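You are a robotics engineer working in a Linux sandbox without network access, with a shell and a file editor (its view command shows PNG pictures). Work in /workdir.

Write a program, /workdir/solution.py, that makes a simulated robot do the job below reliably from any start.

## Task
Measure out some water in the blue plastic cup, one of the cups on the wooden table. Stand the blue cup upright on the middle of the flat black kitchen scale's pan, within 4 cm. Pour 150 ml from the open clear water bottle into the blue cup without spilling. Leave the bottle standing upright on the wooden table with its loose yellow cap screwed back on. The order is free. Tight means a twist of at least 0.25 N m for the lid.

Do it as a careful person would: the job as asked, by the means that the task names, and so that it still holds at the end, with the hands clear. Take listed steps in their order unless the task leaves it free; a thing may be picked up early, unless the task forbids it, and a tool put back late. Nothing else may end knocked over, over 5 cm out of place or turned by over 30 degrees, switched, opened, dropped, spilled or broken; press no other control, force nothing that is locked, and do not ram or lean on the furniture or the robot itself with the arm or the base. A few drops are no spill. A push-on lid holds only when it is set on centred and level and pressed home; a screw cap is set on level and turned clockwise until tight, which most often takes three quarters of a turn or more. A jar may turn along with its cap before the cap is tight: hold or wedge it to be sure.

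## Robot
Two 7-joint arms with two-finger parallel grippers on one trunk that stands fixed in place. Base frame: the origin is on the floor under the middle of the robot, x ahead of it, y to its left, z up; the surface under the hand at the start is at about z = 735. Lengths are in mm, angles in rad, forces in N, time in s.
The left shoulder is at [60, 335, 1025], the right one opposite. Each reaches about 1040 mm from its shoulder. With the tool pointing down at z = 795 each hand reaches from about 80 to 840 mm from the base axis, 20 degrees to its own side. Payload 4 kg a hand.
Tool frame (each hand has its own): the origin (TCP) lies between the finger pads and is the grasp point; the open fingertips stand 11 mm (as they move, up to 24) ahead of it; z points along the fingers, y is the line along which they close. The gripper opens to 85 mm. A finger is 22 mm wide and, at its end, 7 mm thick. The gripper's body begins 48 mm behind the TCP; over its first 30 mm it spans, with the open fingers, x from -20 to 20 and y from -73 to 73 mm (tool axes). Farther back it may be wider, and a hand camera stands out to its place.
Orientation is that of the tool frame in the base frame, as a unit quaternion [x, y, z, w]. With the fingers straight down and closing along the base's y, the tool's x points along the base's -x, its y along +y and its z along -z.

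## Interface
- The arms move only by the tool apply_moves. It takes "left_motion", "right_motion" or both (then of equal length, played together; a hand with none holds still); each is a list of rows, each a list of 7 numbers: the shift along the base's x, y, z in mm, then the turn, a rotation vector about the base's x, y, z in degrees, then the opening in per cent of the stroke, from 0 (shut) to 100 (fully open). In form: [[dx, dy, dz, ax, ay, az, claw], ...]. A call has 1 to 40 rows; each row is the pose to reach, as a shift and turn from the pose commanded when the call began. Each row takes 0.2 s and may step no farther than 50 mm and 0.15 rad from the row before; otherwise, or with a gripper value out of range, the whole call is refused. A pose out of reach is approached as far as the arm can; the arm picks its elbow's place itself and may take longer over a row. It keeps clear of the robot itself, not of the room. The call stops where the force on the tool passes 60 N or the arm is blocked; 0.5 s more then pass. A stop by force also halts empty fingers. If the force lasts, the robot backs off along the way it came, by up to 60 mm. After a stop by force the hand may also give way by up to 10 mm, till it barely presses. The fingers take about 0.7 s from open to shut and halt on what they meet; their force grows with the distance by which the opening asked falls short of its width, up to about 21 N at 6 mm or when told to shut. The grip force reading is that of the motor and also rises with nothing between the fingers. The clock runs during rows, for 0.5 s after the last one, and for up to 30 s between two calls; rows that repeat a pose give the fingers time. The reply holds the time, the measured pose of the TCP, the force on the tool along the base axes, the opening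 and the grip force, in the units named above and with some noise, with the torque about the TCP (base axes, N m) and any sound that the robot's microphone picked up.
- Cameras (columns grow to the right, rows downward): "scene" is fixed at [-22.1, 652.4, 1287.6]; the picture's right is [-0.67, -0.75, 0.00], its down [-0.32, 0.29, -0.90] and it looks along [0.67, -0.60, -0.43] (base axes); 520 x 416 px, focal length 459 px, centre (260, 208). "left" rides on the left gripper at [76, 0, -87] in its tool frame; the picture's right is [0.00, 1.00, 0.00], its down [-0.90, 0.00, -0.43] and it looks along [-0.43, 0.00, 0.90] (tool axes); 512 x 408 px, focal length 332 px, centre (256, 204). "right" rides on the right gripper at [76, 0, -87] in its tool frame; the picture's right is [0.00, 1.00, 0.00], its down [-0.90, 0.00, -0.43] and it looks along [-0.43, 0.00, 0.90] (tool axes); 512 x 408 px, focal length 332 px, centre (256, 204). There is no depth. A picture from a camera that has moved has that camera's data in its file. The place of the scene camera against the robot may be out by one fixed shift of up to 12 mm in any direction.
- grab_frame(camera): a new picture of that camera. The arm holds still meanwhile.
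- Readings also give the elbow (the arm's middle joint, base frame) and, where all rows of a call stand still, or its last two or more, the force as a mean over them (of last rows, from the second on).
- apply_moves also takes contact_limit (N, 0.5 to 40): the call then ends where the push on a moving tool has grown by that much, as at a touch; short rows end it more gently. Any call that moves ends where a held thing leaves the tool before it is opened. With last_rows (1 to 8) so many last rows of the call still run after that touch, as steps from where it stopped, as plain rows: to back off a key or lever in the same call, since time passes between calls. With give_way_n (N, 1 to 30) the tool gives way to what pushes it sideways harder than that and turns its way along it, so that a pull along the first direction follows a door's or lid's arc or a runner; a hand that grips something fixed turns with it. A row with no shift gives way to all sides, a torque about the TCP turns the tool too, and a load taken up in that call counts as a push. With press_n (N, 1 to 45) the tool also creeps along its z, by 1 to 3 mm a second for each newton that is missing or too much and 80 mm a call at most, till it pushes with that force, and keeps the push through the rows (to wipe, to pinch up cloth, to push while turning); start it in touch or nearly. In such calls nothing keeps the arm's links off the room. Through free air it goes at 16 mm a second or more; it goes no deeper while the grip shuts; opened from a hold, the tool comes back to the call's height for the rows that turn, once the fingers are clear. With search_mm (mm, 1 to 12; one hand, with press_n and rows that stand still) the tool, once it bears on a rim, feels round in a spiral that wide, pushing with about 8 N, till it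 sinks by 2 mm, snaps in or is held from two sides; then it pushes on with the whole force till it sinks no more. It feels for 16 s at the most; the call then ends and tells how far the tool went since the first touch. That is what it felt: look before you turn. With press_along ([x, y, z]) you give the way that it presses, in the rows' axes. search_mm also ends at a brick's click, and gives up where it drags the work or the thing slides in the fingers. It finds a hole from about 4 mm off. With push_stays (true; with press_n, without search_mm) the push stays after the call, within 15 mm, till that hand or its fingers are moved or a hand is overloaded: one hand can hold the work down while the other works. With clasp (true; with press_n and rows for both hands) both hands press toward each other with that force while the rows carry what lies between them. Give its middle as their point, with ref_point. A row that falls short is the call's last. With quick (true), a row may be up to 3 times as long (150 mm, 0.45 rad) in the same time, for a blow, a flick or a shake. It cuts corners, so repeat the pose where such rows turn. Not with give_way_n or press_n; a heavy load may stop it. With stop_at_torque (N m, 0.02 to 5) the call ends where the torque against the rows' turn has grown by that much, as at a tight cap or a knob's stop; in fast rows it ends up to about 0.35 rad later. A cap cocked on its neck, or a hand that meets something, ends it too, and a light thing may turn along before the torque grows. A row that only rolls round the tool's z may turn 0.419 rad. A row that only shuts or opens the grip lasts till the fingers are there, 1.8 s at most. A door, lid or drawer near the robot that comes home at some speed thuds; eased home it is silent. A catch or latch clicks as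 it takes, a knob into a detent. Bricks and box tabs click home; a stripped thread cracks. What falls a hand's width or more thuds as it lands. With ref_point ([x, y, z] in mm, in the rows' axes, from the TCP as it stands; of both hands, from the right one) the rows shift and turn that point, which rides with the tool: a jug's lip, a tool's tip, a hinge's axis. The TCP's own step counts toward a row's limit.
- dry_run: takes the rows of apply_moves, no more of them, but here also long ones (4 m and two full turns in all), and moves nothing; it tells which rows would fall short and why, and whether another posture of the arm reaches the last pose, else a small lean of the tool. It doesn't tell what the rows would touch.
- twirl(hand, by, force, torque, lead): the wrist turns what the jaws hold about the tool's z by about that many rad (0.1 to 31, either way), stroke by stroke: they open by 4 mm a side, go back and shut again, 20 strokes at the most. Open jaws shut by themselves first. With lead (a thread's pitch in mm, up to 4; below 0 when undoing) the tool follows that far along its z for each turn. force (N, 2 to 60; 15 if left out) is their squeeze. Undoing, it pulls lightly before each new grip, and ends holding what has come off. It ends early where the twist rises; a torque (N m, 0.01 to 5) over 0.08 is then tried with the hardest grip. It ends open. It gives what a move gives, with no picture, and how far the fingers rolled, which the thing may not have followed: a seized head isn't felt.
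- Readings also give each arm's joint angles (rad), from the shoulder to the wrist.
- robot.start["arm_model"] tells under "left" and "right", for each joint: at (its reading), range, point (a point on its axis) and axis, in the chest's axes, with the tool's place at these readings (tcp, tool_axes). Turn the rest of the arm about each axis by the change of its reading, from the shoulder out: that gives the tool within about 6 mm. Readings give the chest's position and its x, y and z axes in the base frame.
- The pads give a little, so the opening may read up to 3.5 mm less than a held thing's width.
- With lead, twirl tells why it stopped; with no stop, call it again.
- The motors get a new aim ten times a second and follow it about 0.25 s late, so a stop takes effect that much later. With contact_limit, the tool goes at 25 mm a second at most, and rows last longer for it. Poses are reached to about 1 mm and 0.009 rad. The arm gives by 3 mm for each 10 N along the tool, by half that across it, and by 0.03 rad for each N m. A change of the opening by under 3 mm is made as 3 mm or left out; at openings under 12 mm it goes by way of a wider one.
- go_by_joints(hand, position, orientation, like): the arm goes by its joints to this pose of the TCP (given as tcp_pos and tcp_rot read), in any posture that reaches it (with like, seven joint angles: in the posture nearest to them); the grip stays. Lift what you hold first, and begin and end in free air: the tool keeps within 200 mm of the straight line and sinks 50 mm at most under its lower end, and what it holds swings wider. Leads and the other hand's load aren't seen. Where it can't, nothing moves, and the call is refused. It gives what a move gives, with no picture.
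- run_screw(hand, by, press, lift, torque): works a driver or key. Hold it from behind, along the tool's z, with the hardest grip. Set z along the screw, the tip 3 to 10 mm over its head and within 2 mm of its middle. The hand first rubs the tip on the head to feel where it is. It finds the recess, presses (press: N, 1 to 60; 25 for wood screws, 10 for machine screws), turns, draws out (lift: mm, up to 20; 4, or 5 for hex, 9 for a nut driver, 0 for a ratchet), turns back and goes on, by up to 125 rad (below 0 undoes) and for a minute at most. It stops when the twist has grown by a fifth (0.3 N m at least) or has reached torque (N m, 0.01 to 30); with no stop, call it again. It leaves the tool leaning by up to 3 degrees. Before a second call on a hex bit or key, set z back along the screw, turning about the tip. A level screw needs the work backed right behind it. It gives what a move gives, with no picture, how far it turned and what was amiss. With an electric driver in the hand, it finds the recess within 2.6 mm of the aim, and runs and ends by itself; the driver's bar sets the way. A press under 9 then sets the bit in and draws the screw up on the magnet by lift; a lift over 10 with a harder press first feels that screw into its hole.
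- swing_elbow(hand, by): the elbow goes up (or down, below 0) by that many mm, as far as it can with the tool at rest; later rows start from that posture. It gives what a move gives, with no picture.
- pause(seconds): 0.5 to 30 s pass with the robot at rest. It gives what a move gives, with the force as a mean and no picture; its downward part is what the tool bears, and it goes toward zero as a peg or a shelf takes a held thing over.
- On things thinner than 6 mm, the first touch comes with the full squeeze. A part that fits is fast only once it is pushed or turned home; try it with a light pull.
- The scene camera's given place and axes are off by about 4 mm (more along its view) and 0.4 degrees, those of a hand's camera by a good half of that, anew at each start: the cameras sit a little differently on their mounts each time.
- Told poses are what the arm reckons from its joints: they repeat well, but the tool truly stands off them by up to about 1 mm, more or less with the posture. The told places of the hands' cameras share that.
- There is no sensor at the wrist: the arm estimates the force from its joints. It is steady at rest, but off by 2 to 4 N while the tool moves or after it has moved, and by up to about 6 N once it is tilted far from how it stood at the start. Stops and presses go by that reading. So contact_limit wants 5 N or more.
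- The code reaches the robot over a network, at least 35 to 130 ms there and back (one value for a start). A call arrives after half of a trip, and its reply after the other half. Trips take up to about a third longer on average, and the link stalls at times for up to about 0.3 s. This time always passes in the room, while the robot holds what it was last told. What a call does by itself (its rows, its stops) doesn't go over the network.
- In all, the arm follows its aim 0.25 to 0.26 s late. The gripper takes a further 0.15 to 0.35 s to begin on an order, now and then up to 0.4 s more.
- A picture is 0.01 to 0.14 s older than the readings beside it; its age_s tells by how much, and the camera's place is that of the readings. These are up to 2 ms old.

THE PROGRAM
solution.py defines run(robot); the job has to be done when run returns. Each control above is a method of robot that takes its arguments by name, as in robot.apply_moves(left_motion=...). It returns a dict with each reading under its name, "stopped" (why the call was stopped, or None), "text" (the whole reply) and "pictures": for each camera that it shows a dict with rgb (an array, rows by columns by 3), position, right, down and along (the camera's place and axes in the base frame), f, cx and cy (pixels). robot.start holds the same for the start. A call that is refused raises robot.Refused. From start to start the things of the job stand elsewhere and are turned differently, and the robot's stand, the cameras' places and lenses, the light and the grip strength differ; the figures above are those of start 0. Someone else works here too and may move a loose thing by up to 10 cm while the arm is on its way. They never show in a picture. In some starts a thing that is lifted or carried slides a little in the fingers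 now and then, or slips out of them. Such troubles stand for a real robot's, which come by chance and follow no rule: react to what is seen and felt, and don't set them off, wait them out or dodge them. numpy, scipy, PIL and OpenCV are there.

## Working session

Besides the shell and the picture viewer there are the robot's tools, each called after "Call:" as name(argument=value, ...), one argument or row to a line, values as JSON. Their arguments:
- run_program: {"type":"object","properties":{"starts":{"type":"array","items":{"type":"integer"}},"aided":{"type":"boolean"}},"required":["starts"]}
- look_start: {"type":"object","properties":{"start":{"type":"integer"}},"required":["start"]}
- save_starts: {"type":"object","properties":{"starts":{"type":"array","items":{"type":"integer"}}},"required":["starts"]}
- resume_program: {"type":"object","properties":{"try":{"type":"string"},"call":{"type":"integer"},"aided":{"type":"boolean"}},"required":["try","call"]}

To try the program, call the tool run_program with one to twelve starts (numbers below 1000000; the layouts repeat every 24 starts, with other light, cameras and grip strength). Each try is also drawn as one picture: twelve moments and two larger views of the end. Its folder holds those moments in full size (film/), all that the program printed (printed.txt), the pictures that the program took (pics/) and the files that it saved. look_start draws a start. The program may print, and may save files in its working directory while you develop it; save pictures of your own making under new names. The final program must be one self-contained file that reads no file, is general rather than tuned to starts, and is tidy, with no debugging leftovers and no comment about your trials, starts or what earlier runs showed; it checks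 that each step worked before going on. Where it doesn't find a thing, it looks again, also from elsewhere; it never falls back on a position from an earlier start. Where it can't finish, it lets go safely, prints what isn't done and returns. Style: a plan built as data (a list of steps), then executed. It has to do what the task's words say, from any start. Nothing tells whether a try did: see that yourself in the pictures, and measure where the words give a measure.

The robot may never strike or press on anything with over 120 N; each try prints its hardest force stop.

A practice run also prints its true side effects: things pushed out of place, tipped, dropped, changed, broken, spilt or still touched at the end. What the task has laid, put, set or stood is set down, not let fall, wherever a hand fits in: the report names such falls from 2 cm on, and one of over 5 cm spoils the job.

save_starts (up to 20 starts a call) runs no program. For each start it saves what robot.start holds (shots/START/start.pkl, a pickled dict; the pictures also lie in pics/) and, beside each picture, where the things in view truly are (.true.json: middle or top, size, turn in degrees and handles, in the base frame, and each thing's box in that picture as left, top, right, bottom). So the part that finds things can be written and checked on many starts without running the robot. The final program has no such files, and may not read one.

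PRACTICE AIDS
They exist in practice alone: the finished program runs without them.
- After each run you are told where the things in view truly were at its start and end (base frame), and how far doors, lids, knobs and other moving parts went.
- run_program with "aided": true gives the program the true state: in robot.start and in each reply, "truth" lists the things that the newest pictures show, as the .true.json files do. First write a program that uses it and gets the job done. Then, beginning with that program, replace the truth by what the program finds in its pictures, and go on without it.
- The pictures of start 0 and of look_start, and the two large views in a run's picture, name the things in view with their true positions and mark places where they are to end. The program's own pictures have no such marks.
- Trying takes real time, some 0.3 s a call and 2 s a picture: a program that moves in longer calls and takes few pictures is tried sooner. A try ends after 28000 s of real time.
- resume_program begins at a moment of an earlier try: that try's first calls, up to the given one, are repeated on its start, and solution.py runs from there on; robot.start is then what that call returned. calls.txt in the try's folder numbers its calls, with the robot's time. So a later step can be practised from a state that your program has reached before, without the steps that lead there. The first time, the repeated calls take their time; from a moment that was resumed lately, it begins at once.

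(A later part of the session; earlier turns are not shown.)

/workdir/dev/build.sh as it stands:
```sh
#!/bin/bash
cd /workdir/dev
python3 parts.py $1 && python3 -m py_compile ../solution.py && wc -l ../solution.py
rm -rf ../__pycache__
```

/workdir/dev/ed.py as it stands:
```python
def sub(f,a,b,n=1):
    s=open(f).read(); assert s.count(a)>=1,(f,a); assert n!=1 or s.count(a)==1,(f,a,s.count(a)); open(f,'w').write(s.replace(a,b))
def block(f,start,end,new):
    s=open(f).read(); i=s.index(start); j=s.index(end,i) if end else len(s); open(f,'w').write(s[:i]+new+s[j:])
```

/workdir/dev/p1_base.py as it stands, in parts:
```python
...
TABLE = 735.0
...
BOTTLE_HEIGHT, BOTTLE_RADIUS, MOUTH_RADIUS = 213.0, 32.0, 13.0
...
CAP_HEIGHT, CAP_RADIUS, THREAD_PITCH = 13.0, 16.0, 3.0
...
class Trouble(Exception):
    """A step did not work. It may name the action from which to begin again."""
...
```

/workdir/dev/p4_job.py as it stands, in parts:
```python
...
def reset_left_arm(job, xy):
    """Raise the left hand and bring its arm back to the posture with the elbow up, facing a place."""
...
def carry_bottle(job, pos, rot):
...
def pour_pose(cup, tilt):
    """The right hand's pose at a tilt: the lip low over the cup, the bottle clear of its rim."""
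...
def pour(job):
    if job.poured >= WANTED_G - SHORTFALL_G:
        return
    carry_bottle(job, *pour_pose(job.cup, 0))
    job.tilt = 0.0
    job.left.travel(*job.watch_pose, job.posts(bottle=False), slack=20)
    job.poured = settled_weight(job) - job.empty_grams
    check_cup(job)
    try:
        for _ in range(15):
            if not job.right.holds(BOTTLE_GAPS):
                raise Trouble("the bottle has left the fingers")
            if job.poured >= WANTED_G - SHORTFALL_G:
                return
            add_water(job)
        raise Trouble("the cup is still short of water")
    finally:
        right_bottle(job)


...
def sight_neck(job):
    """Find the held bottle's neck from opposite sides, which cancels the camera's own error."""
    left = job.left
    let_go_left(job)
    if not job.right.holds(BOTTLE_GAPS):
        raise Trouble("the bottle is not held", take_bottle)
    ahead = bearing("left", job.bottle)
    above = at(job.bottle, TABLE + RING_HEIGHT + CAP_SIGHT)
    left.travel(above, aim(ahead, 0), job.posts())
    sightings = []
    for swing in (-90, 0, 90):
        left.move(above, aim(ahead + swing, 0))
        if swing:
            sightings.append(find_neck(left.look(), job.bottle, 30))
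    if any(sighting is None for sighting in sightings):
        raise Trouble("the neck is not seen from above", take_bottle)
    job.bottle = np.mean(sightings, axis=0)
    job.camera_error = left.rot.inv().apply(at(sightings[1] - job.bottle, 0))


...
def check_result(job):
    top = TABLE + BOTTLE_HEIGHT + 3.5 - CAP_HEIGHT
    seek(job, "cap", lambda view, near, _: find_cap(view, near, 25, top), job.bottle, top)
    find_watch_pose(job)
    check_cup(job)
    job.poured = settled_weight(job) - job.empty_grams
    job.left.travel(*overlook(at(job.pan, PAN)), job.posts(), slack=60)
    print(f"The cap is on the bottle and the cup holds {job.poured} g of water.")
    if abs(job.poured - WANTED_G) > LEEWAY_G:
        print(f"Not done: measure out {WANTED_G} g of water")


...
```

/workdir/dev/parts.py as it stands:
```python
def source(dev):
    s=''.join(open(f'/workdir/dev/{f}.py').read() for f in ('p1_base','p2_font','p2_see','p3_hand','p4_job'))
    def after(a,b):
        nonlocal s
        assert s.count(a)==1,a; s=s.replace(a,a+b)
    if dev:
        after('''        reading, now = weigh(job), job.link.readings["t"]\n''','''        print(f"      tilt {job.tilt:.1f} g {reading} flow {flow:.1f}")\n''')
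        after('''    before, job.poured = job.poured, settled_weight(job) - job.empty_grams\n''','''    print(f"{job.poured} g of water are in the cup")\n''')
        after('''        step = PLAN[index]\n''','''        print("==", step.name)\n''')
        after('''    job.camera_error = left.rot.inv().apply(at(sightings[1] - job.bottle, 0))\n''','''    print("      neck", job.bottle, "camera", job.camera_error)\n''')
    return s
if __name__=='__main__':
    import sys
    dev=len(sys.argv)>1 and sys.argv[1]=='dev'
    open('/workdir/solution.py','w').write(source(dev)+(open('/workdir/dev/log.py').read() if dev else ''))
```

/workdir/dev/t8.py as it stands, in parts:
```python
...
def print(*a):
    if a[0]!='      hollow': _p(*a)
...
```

Call:
run_program(
  starts=[27,48,49,50,51,52,53,54],
  aided=true,
)

```text
start 27: the program ran to its end; ended at 182 s after 162 calls; force stops 0; side effects: none; picture: runs/018_start27/film.png
truly, at the start (base frame, mm): blue plastic cup middle [920.0, 172.0, 795.0], turned -37.0 degrees; kitchen scale pan top [788.0, -20.0, 753.0], turned -90.0 degrees; water bottle middle [480.0, 12.0, 841.0], turned 110.0 degrees; wooden table extension top [714.0, -160.0, 735.0], turned -90.0 degrees; emergency stop button middle [575.0, 588.0, 1090.0], slid to 0.0 (shut 0.0, open 8.0); round file middle [434.0, -214.0, 747.0], turned -78.0 degrees; enable button middle [505.0, 574.0, 853.0], slid to -0.0 (shut 0.0, open 4.0); cup marked SCREWS middle [490.0, -430.0, 795.0], turned -90.0 degrees; sponge middle [670.0, -180.0, 751.0]; kitchen scale tare button middle [684.0, -75.0, 754.0], slid to -0.0 (shut 0.0, open 2.0); lid middle [550.0, 70.0, 741.0], turned -90.0 degrees; solder spool middle [398.0, 663.0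, 750.0], turned -90.0 degrees
truly, at the end (base frame, mm): blue plastic cup middle [792.0, -19.0, 813.0], turned -65.0 degrees; kitchen scale pan top [788.0, -20.0, 753.0], turned -90.0 degrees; water bottle middle [524.0, -80.0, 841.0], turned 104.0 degrees; wooden table extension top [714.0, -160.0, 735.0], turned -90.0 degrees; round file middle [434.0, -214.0, 747.0], turned -78.0 degrees; sponge middle [670.0, -180.0, 751.0]; kitchen scale tare button middle [684.0, -75.0, 754.0], slid to -0.0 (shut 0.0, open 2.0); lid middle [550.0, 70.0, 741.0], turned -90.0 degrees; cup marked SCREWS middle [490.0, -430.0, 795.0], turned -90.0 degrees; circuit board middle [660.0, -350.0, 741.0], turned -90.0 degrees; angle bracket middle [450.0, 110.0, 750.0], turned -65.0 degrees; cup marked SPARE middle [660.0, 150.0, 795.0], turned -90.0 degrees; kitchen scale middle [770.0, -20.0, 744.0], turned -90.0 degrees; soldering iron middle [803.0, -310.0, 784.0], turned -90.0 degrees; brass wool tip cleaner middle [840.0, -215.0, 750.0], turned -90.0 degrees; iron rest middle [820.0, -310.0, 763.0], turned -90.0 degrees
truly, parts that move: emergency stop button slides from 0 (shut) to 8 (open) mm: 0 at the start, 0 to 0 on the way, 0 at the end; enable button slides from 0 (shut) to 4 (open) mm: -0 at the start, -0 to -0 on the way, -0 at the end; kitchen scale tare button slides from 0 (shut) to 2 (open) mm: -0 at the start, -0 to -0 on the way, -0 at the end; station power switch turns from -10 (shut) to 10 (open) degrees: -10 at the start, -10 to -10 on the way, -10 at the end
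Could not sight the bottle's neck: the left hand fell short of its aim
Could not sight the bottle's neck: the left hand fell short of its aim
Could not sight the bottle's neck: the left hand fell short of its aim
Could not sight the bottle's neck: the left hand fell short of its aim
Could not sight the bottle's neck: the left hand fell short of its aim
Could not sight the bottle's neck: the left hand fell short of its aim
Could not sight the bottle's neck: the left hand fell short of its aim
Could not sight the bottle's neck: the left hand fell short of its aim
Not done: sight the bottle's neck; pick up the cap; set the cap on the bottle; screw the cap tight; take the hands away; check the result

start 48: the program ran to its end; ended at 249 s after 182 calls; force stops 0; side effects: none; picture: runs/018_start48/film.png
truly, at the start (base frame, mm): blue plastic cup middle [861.0, 275.0, 795.0], turned 162.0 degrees; kitchen scale pan top [838.0, -20.0, 753.0], turned -90.0 degrees; water bottle middle [523.0, 6.0, 841.0], turned -110.0 degrees; wooden table extension top [764.0, -160.0, 735.0], turned -90.0 degrees; angle bracket middle [500.0, 110.0, 750.0], turned -65.0 degrees; round file middle [484.0, -214.0, 747.0], turned -78.0 degrees
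truly, at the end (base frame, mm): blue plastic cup middle [845.0, -21.0, 813.0], turned 125.0 degrees; kitchen scale pan top [838.0, -20.0, 753.0], turned -90.0 degrees; water bottle middle [541.0, -64.0, 841.0], turned -119.0 degrees; wooden table extension top [764.0, -160.0, 735.0], turned -90.0 degrees; lid middle [541.0, -64.0, 945.0], turned 167.0 degrees; cup marked SCREWS middle [540.0, -430.0, 795.0], turned -90.0 degrees; cup marked SPARE middle [710.0, 150.0, 795.0], turned -90.0 degrees; kitchen scale tare button middle [734.0, -75.0, 754.0], slid to -0.0 (shut 0.0, open 2.0); kitchen scale middle [820.0, -20.0, 744.0], turned -90.0 degrees; round file middle [484.0, -214.0, 747.0], turned -78.0 degrees; sponge middle [720.0, -180.0, 751.0]; circuit board middle [710.0, -350.0, 741.0], turned -90.0 degrees; angle bracket middle [500.0, 110.0, 750.0], turned -65.0 degrees
truly, parts that move: kitchen scale tare button slides from 0 (shut) to 2 (open) mm: -0 at the start, -0 to -0 on the way, -0 at the end; enable button slides from 0 (shut) to 4 (open) mm: -0 at the start, -0 to -0 on the way, -0 at the end; station power switch turns from -10 (shut) to 10 (open) degrees: -10 at the start, -10 to -10 on the way, -10 at the end; temperature dial turns from 0 (shut) to 270 (open) degrees: 0 at the start, 0 to 0 on the way, 0 at the end
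The cap is on the bottle and the cup holds 147 g of water.

start 49: the program ran to its end; ended at 244 s after 182 calls; force stops 0; side effects: none; picture: runs/018_start49/film.png
truly, at the start (base frame, mm): blue plastic cup middle [957.0, 177.0, 795.0], turned 139.0 degrees; kitchen scale pan top [788.0, -70.0, 753.0], turned -90.0 degrees; water bottle middle [542.0, 108.0, 841.0], turned 132.0 degrees; wooden table extension top [714.0, -210.0, 735.0], turned -90.0 degrees; emergency stop button middle [575.0, 538.0, 1090.0], slid to 0.0 (shut 0.0, open 8.0); angle bracket middle [450.0, 60.0, 750.0], turned -65.0 degrees; round file middle [434.0, -264.0, 747.0], turned -78.0 degrees; cup marked SPARE middle [660.0, 100.0, 795.0], turned -90.0 degrees
truly, at the end (base frame, mm): blue plastic cup middle [791.0, -83.0, 813.0], turned 104.0 degrees; kitchen scale pan top [788.0, -70.0, 753.0], turned -90.0 degrees; water bottle middle [481.0, -119.0, 841.0], turned 170.0 degrees; wooden table extension top [714.0, -210.0, 735.0], turned -90.0 degrees; lid middle [481.0, -119.0, 945.0], turned 17.0 degrees; cup marked SPARE middle [660.0, 100.0, 795.0], turned -90.0 degrees; cup marked SCREWS middle [490.0, -480.0, 795.0], turned -90.0 degrees; kitchen scale tare button middle [684.0, -125.0, 754.0], slid to -0.0 (shut 0.0, open 2.0); kitchen scale middle [770.0, -70.0, 744.0], turned -90.0 degrees; round file middle [434.0, -264.0, 747.0], turned -78.0 degrees; circuit board middle [660.0, -400.0, 741.0], turned -90.0 degrees; sponge middle [670.0, -230.0, 751.0]; angle bracket middle [450.0, 60.0, 750.0], turned -65.0 degrees
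truly, parts that move: emergency stop button slides from 0 (shut) to 8 (open) mm: 0 at the start, 0 to 0 on the way, 0 at the end; kitchen scale tare button slides from 0 (shut) to 2 (open) mm: -0 at the start, -0 to -0 on the way, -0 at the end; station power switch turns from -10 (shut) to 10 (open) degrees: -10 at the start, -10 to -10 on the way, -10 at the end; temperature dial turns from 0 (shut) to 270 (open) degrees: 0 at the start, 0 to 0 on the way, 0 at the end
The cap is on the bottle and the cup holds 149 g of water.

start 50: the program ran to its end; ended at 247 s after 193 calls; force stops 0; side effects: none; picture: runs/018_start50/film.png
truly, at the start (base frame, mm): blue plastic cup middle [765.0, 285.0, 795.0], turned -127.0 degrees; kitchen scale pan top [788.0, -20.0, 753.0], turned -90.0 degrees; water bottle middle [550.0, 154.0, 841.0], turned 29.0 degrees; wooden table extension top [714.0, -160.0, 735.0], turned -90.0 degrees; emergency stop button middle [575.0, 588.0, 1090.0], slid to 0.0 (shut 0.0, open 8.0); angle bracket middle [450.0, 110.0, 750.0], turned -65.0 degrees; cup marked SPARE middle [660.0, 150.0, 795.0], turned -90.0 degrees; round file middle [434.0, -214.0, 747.0], turned -78.0 degrees; lid middle [550.0, 70.0, 741.0], turned -90.0 degrees
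truly, at the end (base frame, mm): blue plastic cup middle [786.0, -21.0, 813.0], turned -163.0 degrees; water bottle middle [527.0, -79.0, 841.0], turned 60.0 degrees; wooden table extension top [714.0, -160.0, 735.0], turned -90.0 degrees; lid middle [527.0, -79.0, 945.0], turned 15.0 degrees; cup marked SCREWS middle [490.0, -430.0, 795.0], turned -90.0 degrees; cup marked SPARE middle [660.0, 150.0, 795.0], turned -90.0 degrees; kitchen scale tare button middle [684.0, -75.0, 754.0], slid to -0.0 (shut 0.0, open 2.0); kitchen scale middle [770.0, -20.0, 744.0], turned -90.0 degrees; circuit board middle [660.0, -350.0, 741.0], turned -90.0 degrees; round file middle [434.0, -214.0, 747.0], turned -78.0 degrees; sponge middle [670.0, -180.0, 751.0]; angle bracket middle [450.0, 110.0, 750.0], turned -65.0 degrees
truly, parts that move: emergency stop button slides from 0 (shut) to 8 (open) mm: 0 at the start, 0 to 0 on the way, 0 at the end; kitchen scale tare button slides from 0 (shut) to 2 (open) mm: -0 at the start, -0 to -0 on the way, -0 at the end; station power switch turns from -10 (shut) to 10 (open) degrees: -10 at the start, -10 to -10 on the way, -10 at the end; temperature dial turns from 0 (shut) to 270 (open) degrees: 0 at the start, 0 to 0 on the way, 0 at the end
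The cap is on the bottle and the cup holds 154 g of water.

start 51: the program ran to its end; ended at 261 s after 185 calls; force stops 0; side effects: none; picture: runs/018_start51/film.png
truly, at the start (base frame, mm): blue plastic cup middle [920.0, 172.0, 795.0], turned -37.0 degrees; kitchen scale pan top [788.0, -20.0, 753.0], turned -90.0 degrees; water bottle middle [480.0, 12.0, 841.0], turned 110.0 degrees; wooden table extension top [714.0, -160.0, 735.0], turned -90.0 degrees; angle bracket middle [450.0, 110.0, 750.0], turned -65.0 degrees; cup marked SPARE middle [660.0, 150.0, 795.0], turned -90.0 degrees; lid middle [550.0, 70.0, 741.0], turned -90.0 degrees; emergency stop button middle [575.0, 588.0, 1090.0], slid to 0.0 (shut 0.0, open 8.0)
truly, at the end (base frame, mm): blue plastic cup middle [795.0, -17.0, 813.0], turned -67.0 degrees; water bottle middle [528.0, -78.0, 841.0], turned 105.0 degrees; wooden table extension top [714.0, -160.0, 735.0], turned -90.0 degrees; lid middle [528.0, -78.0, 945.0], turned 137.0 degrees; cup marked SCREWS middle [490.0, -430.0, 795.0], turned -90.0 degrees; cup marked SPARE middle [660.0, 150.0, 795.0], turned -90.0 degrees; kitchen scale tare button middle [684.0, -75.0, 754.0], slid to -0.0 (shut 0.0, open 2.0); kitchen scale middle [770.0, -20.0, 744.0], turned -90.0 degrees; circuit board middle [660.0, -350.0, 741.0], turned -90.0 degrees; round file middle [434.0, -214.0, 747.0], turned -78.0 degrees; sponge middle [670.0, -180.0, 751.0]; angle bracket middle [450.0, 110.0, 750.0], turned -65.0 degrees
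truly, parts that move: emergency stop button slides from 0 (shut) to 8 (open) mm: 0 at the start, 0 to 0 on the way, 0 at the end; kitchen scale tare button slides from 0 (shut) to 2 (open) mm: -0 at the start, -0 to -0 on the way, -0 at the end; station power switch turns from -10 (shut) to 10 (open) degrees: -10 at the start, -10 to -10 on the way, -10 at the end
The cap is on the bottle and the cup holds 150 g of water.

start 52: the program ran to its end; ended at 274 s after 202 calls; force stops 0; side effects: none; picture: runs/018_start52/film.png
truly, at the start (base frame, mm): blue plastic cup middle [772.0, 240.0, 795.0], turned -99.0 degrees; kitchen scale pan top [738.0, -20.0, 753.0], turned -90.0 degrees; water bottle middle [475.0, -64.0, 841.0], turned 153.0 degrees; wooden table extension top [664.0, -160.0, 735.0], turned -90.0 degrees; emergency stop button middle [525.0, 588.0, 1090.0], slid to 0.0 (shut 0.0, open 8.0); enable button middle [455.0, 574.0, 853.0], slid to -0.0 (shut 0.0, open 4.0); solder spool middle [348.0, 663.0, 750.0], turned -90.0 degrees; cabinet mains switch middle [460.0, 573.0, 762.0], turned to 10.0 degrees (shut -10.0, open 10.0); round file middle [384.0, -214.0, 747.0], turned -78.0 degrees; drive cabinet middle [657.0, 563.0, 905.0], turned -73.0 degrees; sponge middle [620.0, -180.0, 751.0]; kitchen scale tare button middle [634.0, -75.0, 754.0], slid to -0.0 (shut 0.0, open 2.0); cup marked SCREWS middle [440.0, -430.0, 795.0], turned -90.0 degrees; taped plastic cup middle [566.0, 744.0, 795.0], turned -90.0 degrees; lid middle [500.0, 70.0, 741.0], turned -90.0 degrees
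truly, at the end (base frame, mm): blue plastic cup middle [740.0, -19.0, 813.0], turned -131.0 degrees; water bottle middle [526.0, -78.0, 841.0], turned 141.0 degrees; wooden table extension top [664.0, -160.0, 735.0], turned -90.0 degrees; lid middle [526.0, -78.0, 945.0], turned 16.0 degrees; cup marked SPARE middle [610.0, 150.0, 795.0], turned -90.0 degrees; cup marked SCREWS middle [440.0, -430.0, 795.0], turned -90.0 degrees; kitchen scale tare button middle [634.0, -75.0, 754.0], slid to -0.0 (shut 0.0, open 2.0); kitchen scale middle [720.0, -20.0, 744.0], turned -90.0 degrees; circuit board middle [610.0, -350.0, 741.0], turned -90.0 degrees; sponge middle [620.0, -180.0, 751.0]; round file middle [384.0, -214.0, 747.0], turned -78.0 degrees; soldering iron middle [753.0, -310.0, 784.0], turned -90.0 degrees; steel parts dish middle [600.0, -550.0, 757.0], turned -90.0 degrees; angle bracket middle [400.0, 110.0, 750.0], turned -65.0 degrees
truly, parts that move: emergency stop button slides from 0 (shut) to 8 (open) mm: 0 at the start, 0 to 0 on the way, 0 at the end; enable button slides from 0 (shut) to 4 (open) mm: -0 at the start, -0 to -0 on the way, -0 at the end; cabinet mains switch turns from -10 (shut) to 10 (open) degrees: 10 at the start, 10 to 10 on the way, 10 at the end; kitchen scale tare button slides from 0 (shut) to 2 (open) mm: -0 at the start, -0 to -0 on the way, -0 at the end; station power switch turns from -10 (shut) to 10 (open) degrees: -10 at the start, -10 to -10 on the way, -10 at the end
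Could not pick up the cap: stopped in row 6 (left hand): the held thing left the tool; the commanded pose is now the measured one
The cap is on the bottle and the cup holds 151 g of water.

start 53: the program ran to its end; ended at 248 s after 181 calls; force stops 0; side effects: none; picture: runs/018_start53/film.png
truly, at the start (base frame, mm): blue plastic cup middle [817.0, 175.0, 795.0], turned 81.0 degrees; kitchen scale pan top [738.0, -70.0, 753.0], turned -90.0 degrees; water bottle middle [454.0, -65.0, 841.0], turned 23.0 degrees; wooden table extension top [664.0, -210.0, 735.0], turned -90.0 degrees; cup marked SPARE middle [610.0, 100.0, 795.0], turned -90.0 degrees; angle bracket middle [400.0, 60.0, 750.0], turned -65.0 degrees; emergency stop button middle [525.0, 538.0, 1090.0], slid to 0.0 (shut 0.0, open 8.0); lid middle [500.0, 20.0, 741.0], turned -90.0 degrees; round file middle [384.0, -264.0, 747.0], turned -78.0 degrees
truly, at the end (base frame, mm): blue plastic cup middle [738.0, -70.0, 813.0], turned 48.0 degrees; kitchen scale pan top [738.0, -70.0, 753.0], turned -90.0 degrees; water bottle middle [475.0, -131.0, 841.0], turned 18.0 degrees; wooden table extension top [664.0, -210.0, 735.0], turned -90.0 degrees; lid middle [475.0, -131.0, 945.0], turned 17.0 degrees; cup marked SPARE middle [610.0, 100.0, 795.0], turned -90.0 degrees; cup marked SCREWS middle [440.0, -480.0, 795.0], turned -90.0 degrees; kitchen scale tare button middle [634.0, -125.0, 754.0], slid to -0.0 (shut 0.0, open 2.0); kitchen scale middle [720.0, -70.0, 744.0], turned -90.0 degrees; circuit board middle [610.0, -400.0, 741.0], turned -90.0 degrees; sponge middle [620.0, -230.0, 751.0]; round file middle [384.0, -264.0, 747.0], turned -78.0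 degrees; soldering iron middle [753.0, -360.0, 784.0], turned -90.0 degrees; angle bracket middle [400.0, 60.0, 750.0], turned -65.0 degrees
truly, parts that move: emergency stop button slides from 0 (shut) to 8 (open) mm: 0 at the start, 0 to 0 on the way, 0 at the end; kitchen scale tare button slides from 0 (shut) to 2 (open) mm: -0 at the start, -0 to -0 on the way, -0 at the end; station power switch turns from -10 (shut) to 10 (open) degrees: -10 at the start, -10 to -10 on the way, -10 at the end
The cap is on the bottle and the cup holds 149 g of water.

start 54: the program ran to its end; ended at 236 s after 188 calls; force stops 0; side effects: none; picture: runs/018_start54/film.png
truly, at the start (base frame, mm): blue plastic cup middle [760.0, 284.0, 795.0], turned 9.0 degrees; kitchen scale pan top [788.0, -20.0, 753.0], turned -90.0 degrees; water bottle middle [522.0, -87.0, 841.0], turned 98.0 degrees; wooden table extension top [714.0, -160.0, 735.0], turned -90.0 degrees; round file middle [434.0, -214.0, 747.0], turned -78.0 degrees; emergency stop button middle [575.0, 588.0, 1090.0], slid to 0.0 (shut 0.0, open 8.0); angle bracket middle [450.0, 110.0, 750.0], turned -65.0 degrees; cup marked SPARE middle [660.0, 150.0, 795.0], turned -90.0 degrees; cup marked SCREWS middle [490.0, -430.0, 795.0], turned -90.0 degrees; lid middle [550.0, 70.0, 741.0], turned -90.0 degrees
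truly, at the end (base frame, mm): blue plastic cup middle [795.0, -24.0, 813.0], turned -32.0 degrees; kitchen scale pan top [788.0, -20.0, 753.0], turned -90.0 degrees; water bottle middle [521.0, -79.0, 841.0], turned 90.0 degrees; wooden table extension top [714.0, -160.0, 735.0], turned -90.0 degrees; lid middle [521.0, -79.0, 945.0], turned 14.0 degrees; cup marked SCREWS middle [490.0, -430.0, 795.0], turned -90.0 degrees; cup marked SPARE middle [660.0, 150.0, 795.0], turned -90.0 degrees; kitchen scale tare button middle [684.0, -75.0, 754.0], slid to -0.0 (shut 0.0, open 2.0); kitchen scale middle [770.0, -20.0, 744.0], turned -90.0 degrees; circuit board middle [660.0, -350.0, 741.0], turned -90.0 degrees; round file middle [434.0, -214.0, 747.0], turned -78.0 degrees; sponge middle [670.0, -180.0, 751.0]; angle bracket middle [450.0, 110.0, 750.0], turned -65.0 degrees
truly, parts that move: emergency stop button slides from 0 (shut) to 8 (open) mm: 0 at the start, 0 to 0 on the way, 0 at the end; kitchen scale tare button slides from 0 (shut) to 2 (open) mm: -0 at the start, -0 to -0 on the way, -0 at the end; enable button slides from 0 (shut) to 4 (open) mm: -0 at the start, -0 to -0 on the way, -0 at the end; cabinet mains switch turns from -10 (shut) to 10 (open) degrees: 10 at the start, 10 to 10 on the way, 10 at the end; temperature dial turns from 0 (shut) to 270 (open) degrees: 0 at the start, 0 to 0 on the way, 0 at the end
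The cap is on the bottle and the cup holds 149 g of water.
```

```bash
cd /workdir/dev; python3 summ2.py 018 | cut -c1-420; grep -A12 "== stand the bottle" ../runs/018_start27/log.txt | cut -c1-200;  grep -A9 "== sight" ../runs/018_start51/log.txt | cut -c1-200; grep -h "== sight" -A1 ../runs/018*/log.txt | grep apply | cut -c1-150 | uniq | tail -8
```

```text
018_start27 pour ['149'] Could not sight the bottle's neck: the left hand fell short of its aim; Could not sight the bottle's neck: the left hand fell short of its aim; Could not sight the bottle's neck: the left hand fell short of its aim; Could not sight the bottle's neck: the left hand fell short of its aim; Could not sight the bottle's neck: the left hand fell short of its aim; Could not sight the bottle's neck: 
018_start48 pour ['147'] roll 4.782 z 965.1
018_start49 pour ['149'] roll 4.52 z 964.7
018_start50 pour ['154'] SEARCH; STOP 174 apply L stopped in row 3 (left hand): it sank and bears again, or is held from two sides; the comm {'the left tool went since the first touch': [-0.6, -1.0, -6.4]}; roll 4.503 z 964.5
018_start51 pour ['150'] SEARCH; STOP 170 apply L stopped in row 3 (left hand): it sank and bears again, or is held from two sides; the comm {'the left tool went since the first touch': [-3.7, 0.9, -6.3]}; roll 4.346 z 963.4
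018_start52 pour ['151'] STOP 164 apply L stopped in row 6 (left hand): the held thing left the tool; the commanded pose is now the  ; Could not pick up the cap: stopped in row 6 (left hand): the held thing left the tool; the commanded pose is now the measured one; roll 4.503 z 964.6
018_start53 pour ['149'] roll 4.52 z 964.5
018_start54 pour ['149'] roll 4.52 z 963.7
== stand the bottle on the table
147 apply L 9  t 156.6 [464.1, -26.0, 1125.6] gap 85.1 F [0.8, -1.3, -1.1] q [ 3.1 -0.1  2.4  1.8  0.1  0.6 -0. ] e [  96  316 1444]  
148 apply R 20  t 161.2 [523.8, -82.3, 874.7] gap 59.6 F [2.7, -1.0, -3.2] q [-0.8  1.4 -1.2  2.1  0.5 -0.1  1.1] e [ 340 -637 1093]  
149 apply R 18 {'contact_limit': 6} t 165.3 [523.7, -81.5, 815.5] gap 59.6 F [2.6, -0.1, -1.6] q [-0.8  1.6 -1.1  2.1  0.6 -0.1  1.2] e [ 347 -637 1036] stopped in row 17 (right hand): the force on th
150 apply R 2  t 166.7 [523.7, -81.5, 815.5] gap 74.1 F [2.6, 0.0, -1.7] q [-0.8  1.6 -1.1  2.1  0.6 -0.1  1.2] e [ 347 -637 1036]  
151 apply R 2  t 168.6 [523.7, -81.9, 815.9] gap 59.6 F [3.1, -0.7, -1.4] q [-0.8  1.6 -1.1  2.1  0.6 -0.1  1.2] e [ 347 -638 1036]  
152 look left  [water [524.0, -80.0, 842.0] 0]
== sight the bottle's neck
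153 apply L 9  t 170.8 [490.2, -47.4, 1080.8] gap 85.1 F [-0.2, -0.5, -1.1] q [ 3.1 -0.7  1.6  1.4  1.   1.3 -0.7] e [ 337  341 1342]  
Could not sight the bottle's neck: the left hand fell short of its aim
== sight the bottle's neck
154 apply L 6  t 171.6 [489.9, -47.5, 1081.1] gap 85.1 F [-0.3, -0.5, -1.0] q [ 3.1 -0.7  1.6  1.4  1.   1.3 -0.7] e [ 336  341 1342]  
Could not sight the bottle's neck: the left hand fell short of its aim
== sight the bottle's neck
145 apply L 9  t 156.9 [531.2, -73.5, 1019.5] gap 84.7 F [-1.1, -0.3, -0.2] q [ 0.9  0.9  0.7  0.7 -0.5  1.7  0.2] e [ 255   74 1296]  
146 apply L 20  t 161.5 [532.9, -73.1, 1020.3] gap 84.7 F [-0.4, 0.1, -0.8] q [ 0.9  0.8  0.5  0.7 -0.3  1.7  1.7] e [ 272   96 1303]  
147 look left 
148 apply L 20  t 166.2 [531.7, -74.3, 1019.9] gap 84.7 F [-1.7, 0.6, -0.7] q [ 1.   0.9  0.8  0.7 -0.6  1.7  0.3] e [ 254   71 1293]  
149 apply L 20  t 170.9 [532.1, -73.2, 1020.2] gap 84.7 F [-0.8, -1.1, -1.6] q [ 1.   0.9  1.   0.7 -0.7  1.7 -1.3] e [ 247   53 1280]  
150 look left 
      neck [529.1 -77.1] camera [-0.3 -3.8 -0. ]
== pick up the cap
151 apply L 21  t 175.8 [531.8, -73.1, 1125.3] gap 84.7 F [-2.4, 0.4, -3.0] q [ 1.3  0.3  0.8  1.5 -0.5  0.7  0.4] e [ 108  198 1422]  
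160 apply L 6  t 176.5 [489.9, -47.5, 1081.1] gap 85.1 F [-0.3, -0.3, -1.0] q [ 3.1 -0.7  1.6  1.4  1.   1.3 -0.7] e [ 336  341 1342]  
143 apply L 9  t 150.8 [546.5, -64.6, 1020.4] gap 85.0 F [0.1, -1.1, -2.7] q [ 0.7  0.8  0.1  0.7 -0.1  1.6  0. ] e [ 299  128 1306]  
143 apply L 9  t 153.8 [482.2, -121.6, 1019.3] gap 84.9 F [-2.2, -0.1, 0.9] q [ 0.8  0.8 -0.2  0.7  0.1  1.6 -0. ] e [ 284  122 1314]  
149 apply L 9  t 149.8 [526.5, -81.1, 1020.0] gap 85.1 F [-0.5, 2.0, 1.3] q [ 0.8  0.8  0.2  0.7 -0.1  1.6  0.1] e [ 283  117 1311]  
145 apply L 9  t 156.9 [531.2, -73.5, 1019.5] gap 84.7 F [-1.1, -0.3, -0.2] q [ 0.9  0.9  0.7  0.7 -0.5  1.7  0.2] e [ 255   74 1296]  
143 apply L 9  t 157.6 [527.0, -76.7, 1019.1] gap 85.1 F [-1.3, 1.0, 0.9] q [ 0.8  0.8  0.2  0.7 -0.1  1.6  0.1] e [ 284  123 1314]  
142 apply L 9  t 156.8 [476.0, -129.6, 1019.1] gap 85.3 F [-2.6, 2.9, 1.8] q [ 0.8  0.8 -0.   0.7  0.   1.6 -0. ] e [ 273  109 1313]  
149 apply L 9  t 149.1 [521.3, -79.2, 1019.4] gap 85.2 F [-0.3, -1.7, -1.4] q [ 0.8  0.8  0.1  0.7 -0.1  1.6  0. ] e [ 284  125 1316]  
```

```bash
cd /workdir/dev; cat > /tmp/e.py <<'EOF'
import sys; sys.path.insert(0,'/workdir/dev')
from ed import *
f='p4_job.py'
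sub(f,'''        raise Trouble("the bottle is not held", take_bottle)
    ahead =''','''        raise Trouble("the bottle is not held", take_bottle)
    reset_left_arm(job, job.bottle)
    ahead =''')
sub(f,'''    top = TABLE + BOTTLE_HEIGHT + 3.5 - CAP_HEIGHT
''','''    top = TABLE + BOTTLE_HEIGHT + 3.5 - CAP_HEIGHT
    reset_left_arm(job, job.bottle)
''')
EOF
python3 /tmp/e.py; ./build.sh dev
# where does joint 1 of the left arm wander?
python3 - <<'EOF'
import re,glob,numpy as np
for d in sorted(glob.glob('/workdir/runs/01[48]_*')):
    step='';out={}
    for l in open(d+'/log.txt'):
        if l.startswith('=='): step=l[3:].strip()
        m=re.match(r'\d+ (apply|go_by) L.* q \[([^\]]*)\] e \[([^\]]*)\]',l)
        if m:
            q=np.array(m[2].split(),float)
            if abs(q[0])>1.9 or abs(q[2])>1.9: out.setdefault(step,(q[:3].tolist(),m[3]))
    print(d[-11:],out)
EOF
grep -B3 -A8 "held thing left" ../runs/018_start52/log.txt | cut -c1-170 | head -14
```

```text
1427 ../solution.py
014_start27 {}
014_start30 {}
014_start32 {}
014_start34 {}
014_start35 {}
014_start37 {}
014_start38 {}
014_start39 {}
014_start40 {}
014_start42 {}
018_start27 {'pour the water': ([2.4, -1.2, 1.8], ' 367  567 1187'), 'stand the bottle on the table': ([3.1, -0.1, 2.4], '  96  316 1444'), "sight the bottle's neck": ([3.1, -0.7, 1.6], ' 337  341 1342')}
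018_start48 {}
018_start49 {}
018_start50 {}
018_start51 {}
018_start52 {}
018_start53 {}
018_start54 {}
161 apply L 2  t 187.7 [501.8, 70.7, 760.5] gap 60.5 F [-1.7, 1.6, 1.9] q [ 0.5  0.8 -0.   1.6  0.   0.7 -0.3] e [ 331  181 1310]  
162 look left 
163 apply L 2  t 189.5 [501.6, 70.9, 760.8] gap 31.3 F [-1.1, 1.8, 2.7] q [ 0.5  0.8 -0.   1.6  0.   0.7 -0.3] e [ 331  181 1310]  
164 apply L 14  t 191.1 [501.9, 71.1, 829.2] gap 0.0 F [-2.3, 1.5, 1.6] q [ 0.5  0.7 -0.   1.6  0.   0.9 -0.3] e [ 301  199 1344] stopped in row 6 (left hand): the held t
Could not pick up the cap: stopped in row 6 (left hand): the held thing left the tool; the commanded pose is now the measured one
== pick up the cap
165 apply L 2  t 192.7 [502.1, 71.0, 829.4] gap 29.9 F [-1.6, 1.7, 1.7] q [ 0.5  0.7 -0.   1.6  0.   0.9 -0.3] e [ 301  199 1344]  
166 apply L 12  t 195.7 [501.1, 70.8, 1026.8] gap 29.9 F [-0.8, 0.0, 0.3] q [ 0.5  0.5 -0.   1.3  0.   1.4 -0.3] e [ 238  235 1394]  
167 apply L 10  t 198.4 [501.5, 71.0, 1124.7] gap 84.9 F [-2.2, 2.8, -1.9] q [ 0.4  0.  -0.1  1.8 -0.   0.6  0. ] e [  72  330 1445]  
168 go_by L 0  t 200.0 [414.1, 123.3, 1124.9] gap 84.9 F [0.1, 2.5, 0.1] q [ 0.4 -0.2 -0.1  2.  -0.1  0.6  0.1] e [ -24  374 1435]  
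169 apply L 2  t 201.0 [387.8, 138.5, 1125.1] gap 84.9 F [0.5, 2.2, -1.2] q [ 0.4 -0.3 -0.1  2.1 -0.1  0.7  0.1] e [ -53  388 1426]  
170 look left  [lid [500.0, 71.0, 741.0] 0]
171 dry every row is in reach
```

```bash
cd /workdir/dev; grep " L \|==" ../runs/018_start27/log.txt | sed -n 20,36p | cut -c1-190; python3 - <<'EOF'
import re,glob,numpy as np
for d in sorted(glob.glob('/workdir/runs/01[248]_*')):
    step='';out=[]
    for l in open(d+'/log.txt'):
        if l.startswith('=='): step=l[3:].strip()
        m=re.match(r'\d+ (apply|go_by) L.* t [\d.]+ (\[[^\]]*\]).* q \[([^\]]*)\] e \[([^\]]*)\]',l)
        if m and step.startswith('pour'): out.append((m[2],m[3],m[4]))
    print(d[-11:],out[-1:])
EOF
```

```text
27 apply L 2  t 52.9 [770.7, -54.8, 867.1] gap 38.4 F [-0.9, -1.2, 0.5] q [ 0.8  1.   0.4  1.2 -0.1  0.4 -0.1] e [ 321   95 1257]  
28 apply L 8  t 55.1 [738.1, -47.1, 976.6] gap 38.4 F [-1.4, -1.6, -1.7] q [ 0.8  0.8  0.4  1.2 -0.   0.5 -0.1] e [ 273  122 1322]  
== weigh the empty cup
29 apply L 6  t 57.2 [622.2, 55.8, 960.3] gap 85.1 F [0.8, -2.1, -0.2] q [ 0.4  0.6 -0.   2.2  0.2 -0.7 -0. ] e [ 272  254 1380]  
31 apply L 6  t 59.6 [668.9, 106.8, 966.7] gap 85.1 F [-1.2, -2.7, -0.6] q [-0.2  0.7 -0.3  1.8  1.4 -0.7 -0.6] e [ 324  392 1347]  
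33 apply L 9  t 62.6 [597.2, 36.5, 1023.5] gap 85.1 F [-1.1, -1.9, -0.8] q [ 1.2  0.4  0.7  2.1 -0.3 -0.3 -0.1] e [ 128  163 1405]  
35 apply L 5  t 65.0 [653.5, 52.0, 1028.2] gap 85.1 F [-1.1, -0.9, 0.3] q [-0.   0.5 -0.5  1.9  0.6 -0.1 -0.3] e [ 244  336 1403]  
37 apply L 5  t 66.9 [587.2, 111.2, 973.1] gap 85.1 F [1.1, -3.2, 1.0] q [-0.1  0.7 -0.4  2.4  0.4 -1.1  0.2] e [ 316  369 1356]  
39 apply L 1  t 68.0 [588.3, 112.1, 973.3] gap 85.1 F [-1.1, -4.3, 0.1] q [-0.1  0.7 -0.4  2.4  0.4 -1.1  0.2] e [ 319  371 1354]  
== pick up the bottle
44 apply L 4  t 71.0 [556.5, 133.0, 1026.4] gap 85.1 F [0.4, -2.4, -0.4] q [-0.2  0.5 -0.4  2.4  0.5 -1.   0.1] e [ 239  380 1402]  
45 apply L 8  t 74.1 [556.4, 133.9, 1125.3] gap 85.1 F [-2.1, -0.7, -1.7] q [-0.7  0.4 -1.5  1.7  0.7  0.7 -0.6] e [ 159  435 1420]  
46 go_by L 0  t 79.0 [397.4, 77.8, 1125.4] gap 85.1 F [0.1, -2.0, -1.8] q [ 0.6 -0.2 -0.   2.  -0.   0.6  0.1] e [  -4  383 1437]  
47 apply L 1  t 80.0 [412.5, 64.6, 1124.3] gap 85.1 F [0.1, -0.8, -0.6] q [ 0.6 -0.1 -0.   2.  -0.   0.6  0. ] e [  13  370 1441]  
== pour the water
66 apply L 9  t 104.7 [588.3, 110.8, 973.2] gap 85.1 F [0.1, -4.4, -1.2] q [ 2.4 -1.2  1.8  2.4 -0.1 -1.   1.2] e [ 367  567 1187]  
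== stand the bottle on the table
012_start26 [('[622.2, 60.1, 959.4]', '-0.1  0.7 -0.7  2.2 -0.2 -0.7  0.5', ' 319  359 1355')]
012_start29 [('[572.6, 5.8, 960.4]', ' 0.8  0.5  0.2  2.2  0.  -0.8 -0.1', ' 222  184 1385')]
012_start36 [('[674.1, 102.8, 959.7]', '-0.2  0.7 -0.6  2.1  0.1 -0.6  0.4', ' 322  385 1350')]
012_start41 [('[573.7, 6.6, 960.0]', ' 0.6  0.5  0.   2.2 -0.1 -0.8 -0. ', ' 239  208 1386')]
012_start44 [('[570.9, 107.5, 960.9]', '-0.3  0.7 -0.8  2.4 -0.1 -0.9  0.6', ' 304  415 1357')]
012_start45 [('[621.5, 100.3, 960.5]', '-0.2  0.6 -0.6  2.2  0.  -0.7  0.4', ' 304  377 1364')]
012_start46 [('[624.5, 9.1, 959.6]', ' 0.4  0.6 -0.1  2.1 -0.  -0.7  0.1', ' 274  234 1374')]
012_start47 [('[574.1, 4.6, 960.3]', ' 0.6  0.5 -0.   2.2 -0.1 -0.8  0. ', ' 245  215 1385')]
014_start27 []
014_start30 [('[620.6, 55.0, 960.5]', ' 0.1  0.6 -0.4  2.2 -0.1 -0.7  0.3', ' 299  319 1371')]
014_start32 [('[622.3, 3.3, 960.2]', ' 0.4  0.6 -0.2  2.1 -0.1 -0.7  0.2', ' 282  247 1372')]
014_start34 [('[623.2, 7.2, 960.6]', ' 0.5  0.6 -0.   2.1 -0.  -0.7  0. ', ' 267  225 1375')]
014_start35 [('[573.8, 7.4, 960.0]', ' 0.7  0.5  0.2  2.2  0.  -0.8 -0.1', ' 227  189 1384')]
014_start37 [('[619.2, 54.2, 959.5]', ' 0.1  0.6 -0.3  2.2 -0.  -0.7  0.2', ' 292  302 1375')]
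014_start38 [('[623.2, 57.0, 960.7]', ' 1.   0.7  0.8  2.2 -2.6  0.9  2.5', ' 219  114 1350')]
014_start39 [('[622.4, 55.5, 960.6]', ' 0.1  0.6 -0.4  2.2  0.  -0.7  0.2', ' 293  308 1374')]
014_start40 [('[572.4, 6.6, 960.3]', ' 0.7  0.5  0.2  2.3 -0.  -0.8 -0.1', ' 228  191 1385')]
014_start42 [('[620.9, 6.5, 959.9]', ' 0.3  0.6 -0.3  2.1 -0.2 -0.7  0.3', ' 296  267 1368')]
018_start27 [('[588.3, 110.8, 973.2]', ' 2.4 -1.2  1.8  2.4 -0.1 -1.   1.2', ' 367  567 1187')]
018_start48 [('[678.6, 54.8, 960.9]', '-0.   0.7 -0.6  2.  -0.1 -0.6  0.4', ' 330  347 1347')]
018_start49 [('[623.1, 1.0, 960.2]', ' 0.6  0.6  0.1  2.1  0.1 -0.7 -0.1', ' 258  204 1374')]
018_start50 [('[619.5, 51.2, 960.5]', ' 0.1  0.6 -0.4  2.2 -0.1 -0.7  0.3', ' 300  316 1370')]
018_start51 [('[626.2, 58.5, 959.9]', '-0.2  0.8 -0.9  2.2 -0.3 -0.8  0.8', ' 344  406 1326')]
018_start52 [('[574.6, 59.9, 959.8]', ' 0.2  0.6 -0.4  2.3 -0.1 -0.8  0.2', ' 279  302 1383')]
018_start53 [('[572.0, 4.8, 959.6]', ' 0.7  0.5  0.2  2.2 -0.  -0.8 -0.1', ' 224  185 1384')]
018_start54 [('[622.6, 56.1, 960.4]', ' 0.1  0.6 -0.4  2.2 -0.  -0.7  0.3', ' 302  319 1369')]
```

```bash
cd /workdir/dev; python3 - <<'EOF'
import sys; sys.path.insert(0,'/workdir/dev')
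from ed import *
sub('p4_job.py','''    carry_bottle(job, *pour_pose(job.cup, 0))
    job.tilt = 0.0
''','''    reset_left_arm(job, job.pan)
    carry_bottle(job, *pour_pose(job.cup, 0))
    job.tilt = 0.0
''')
EOF
./build.sh dev
```

```text
1428 ../solution.py
```

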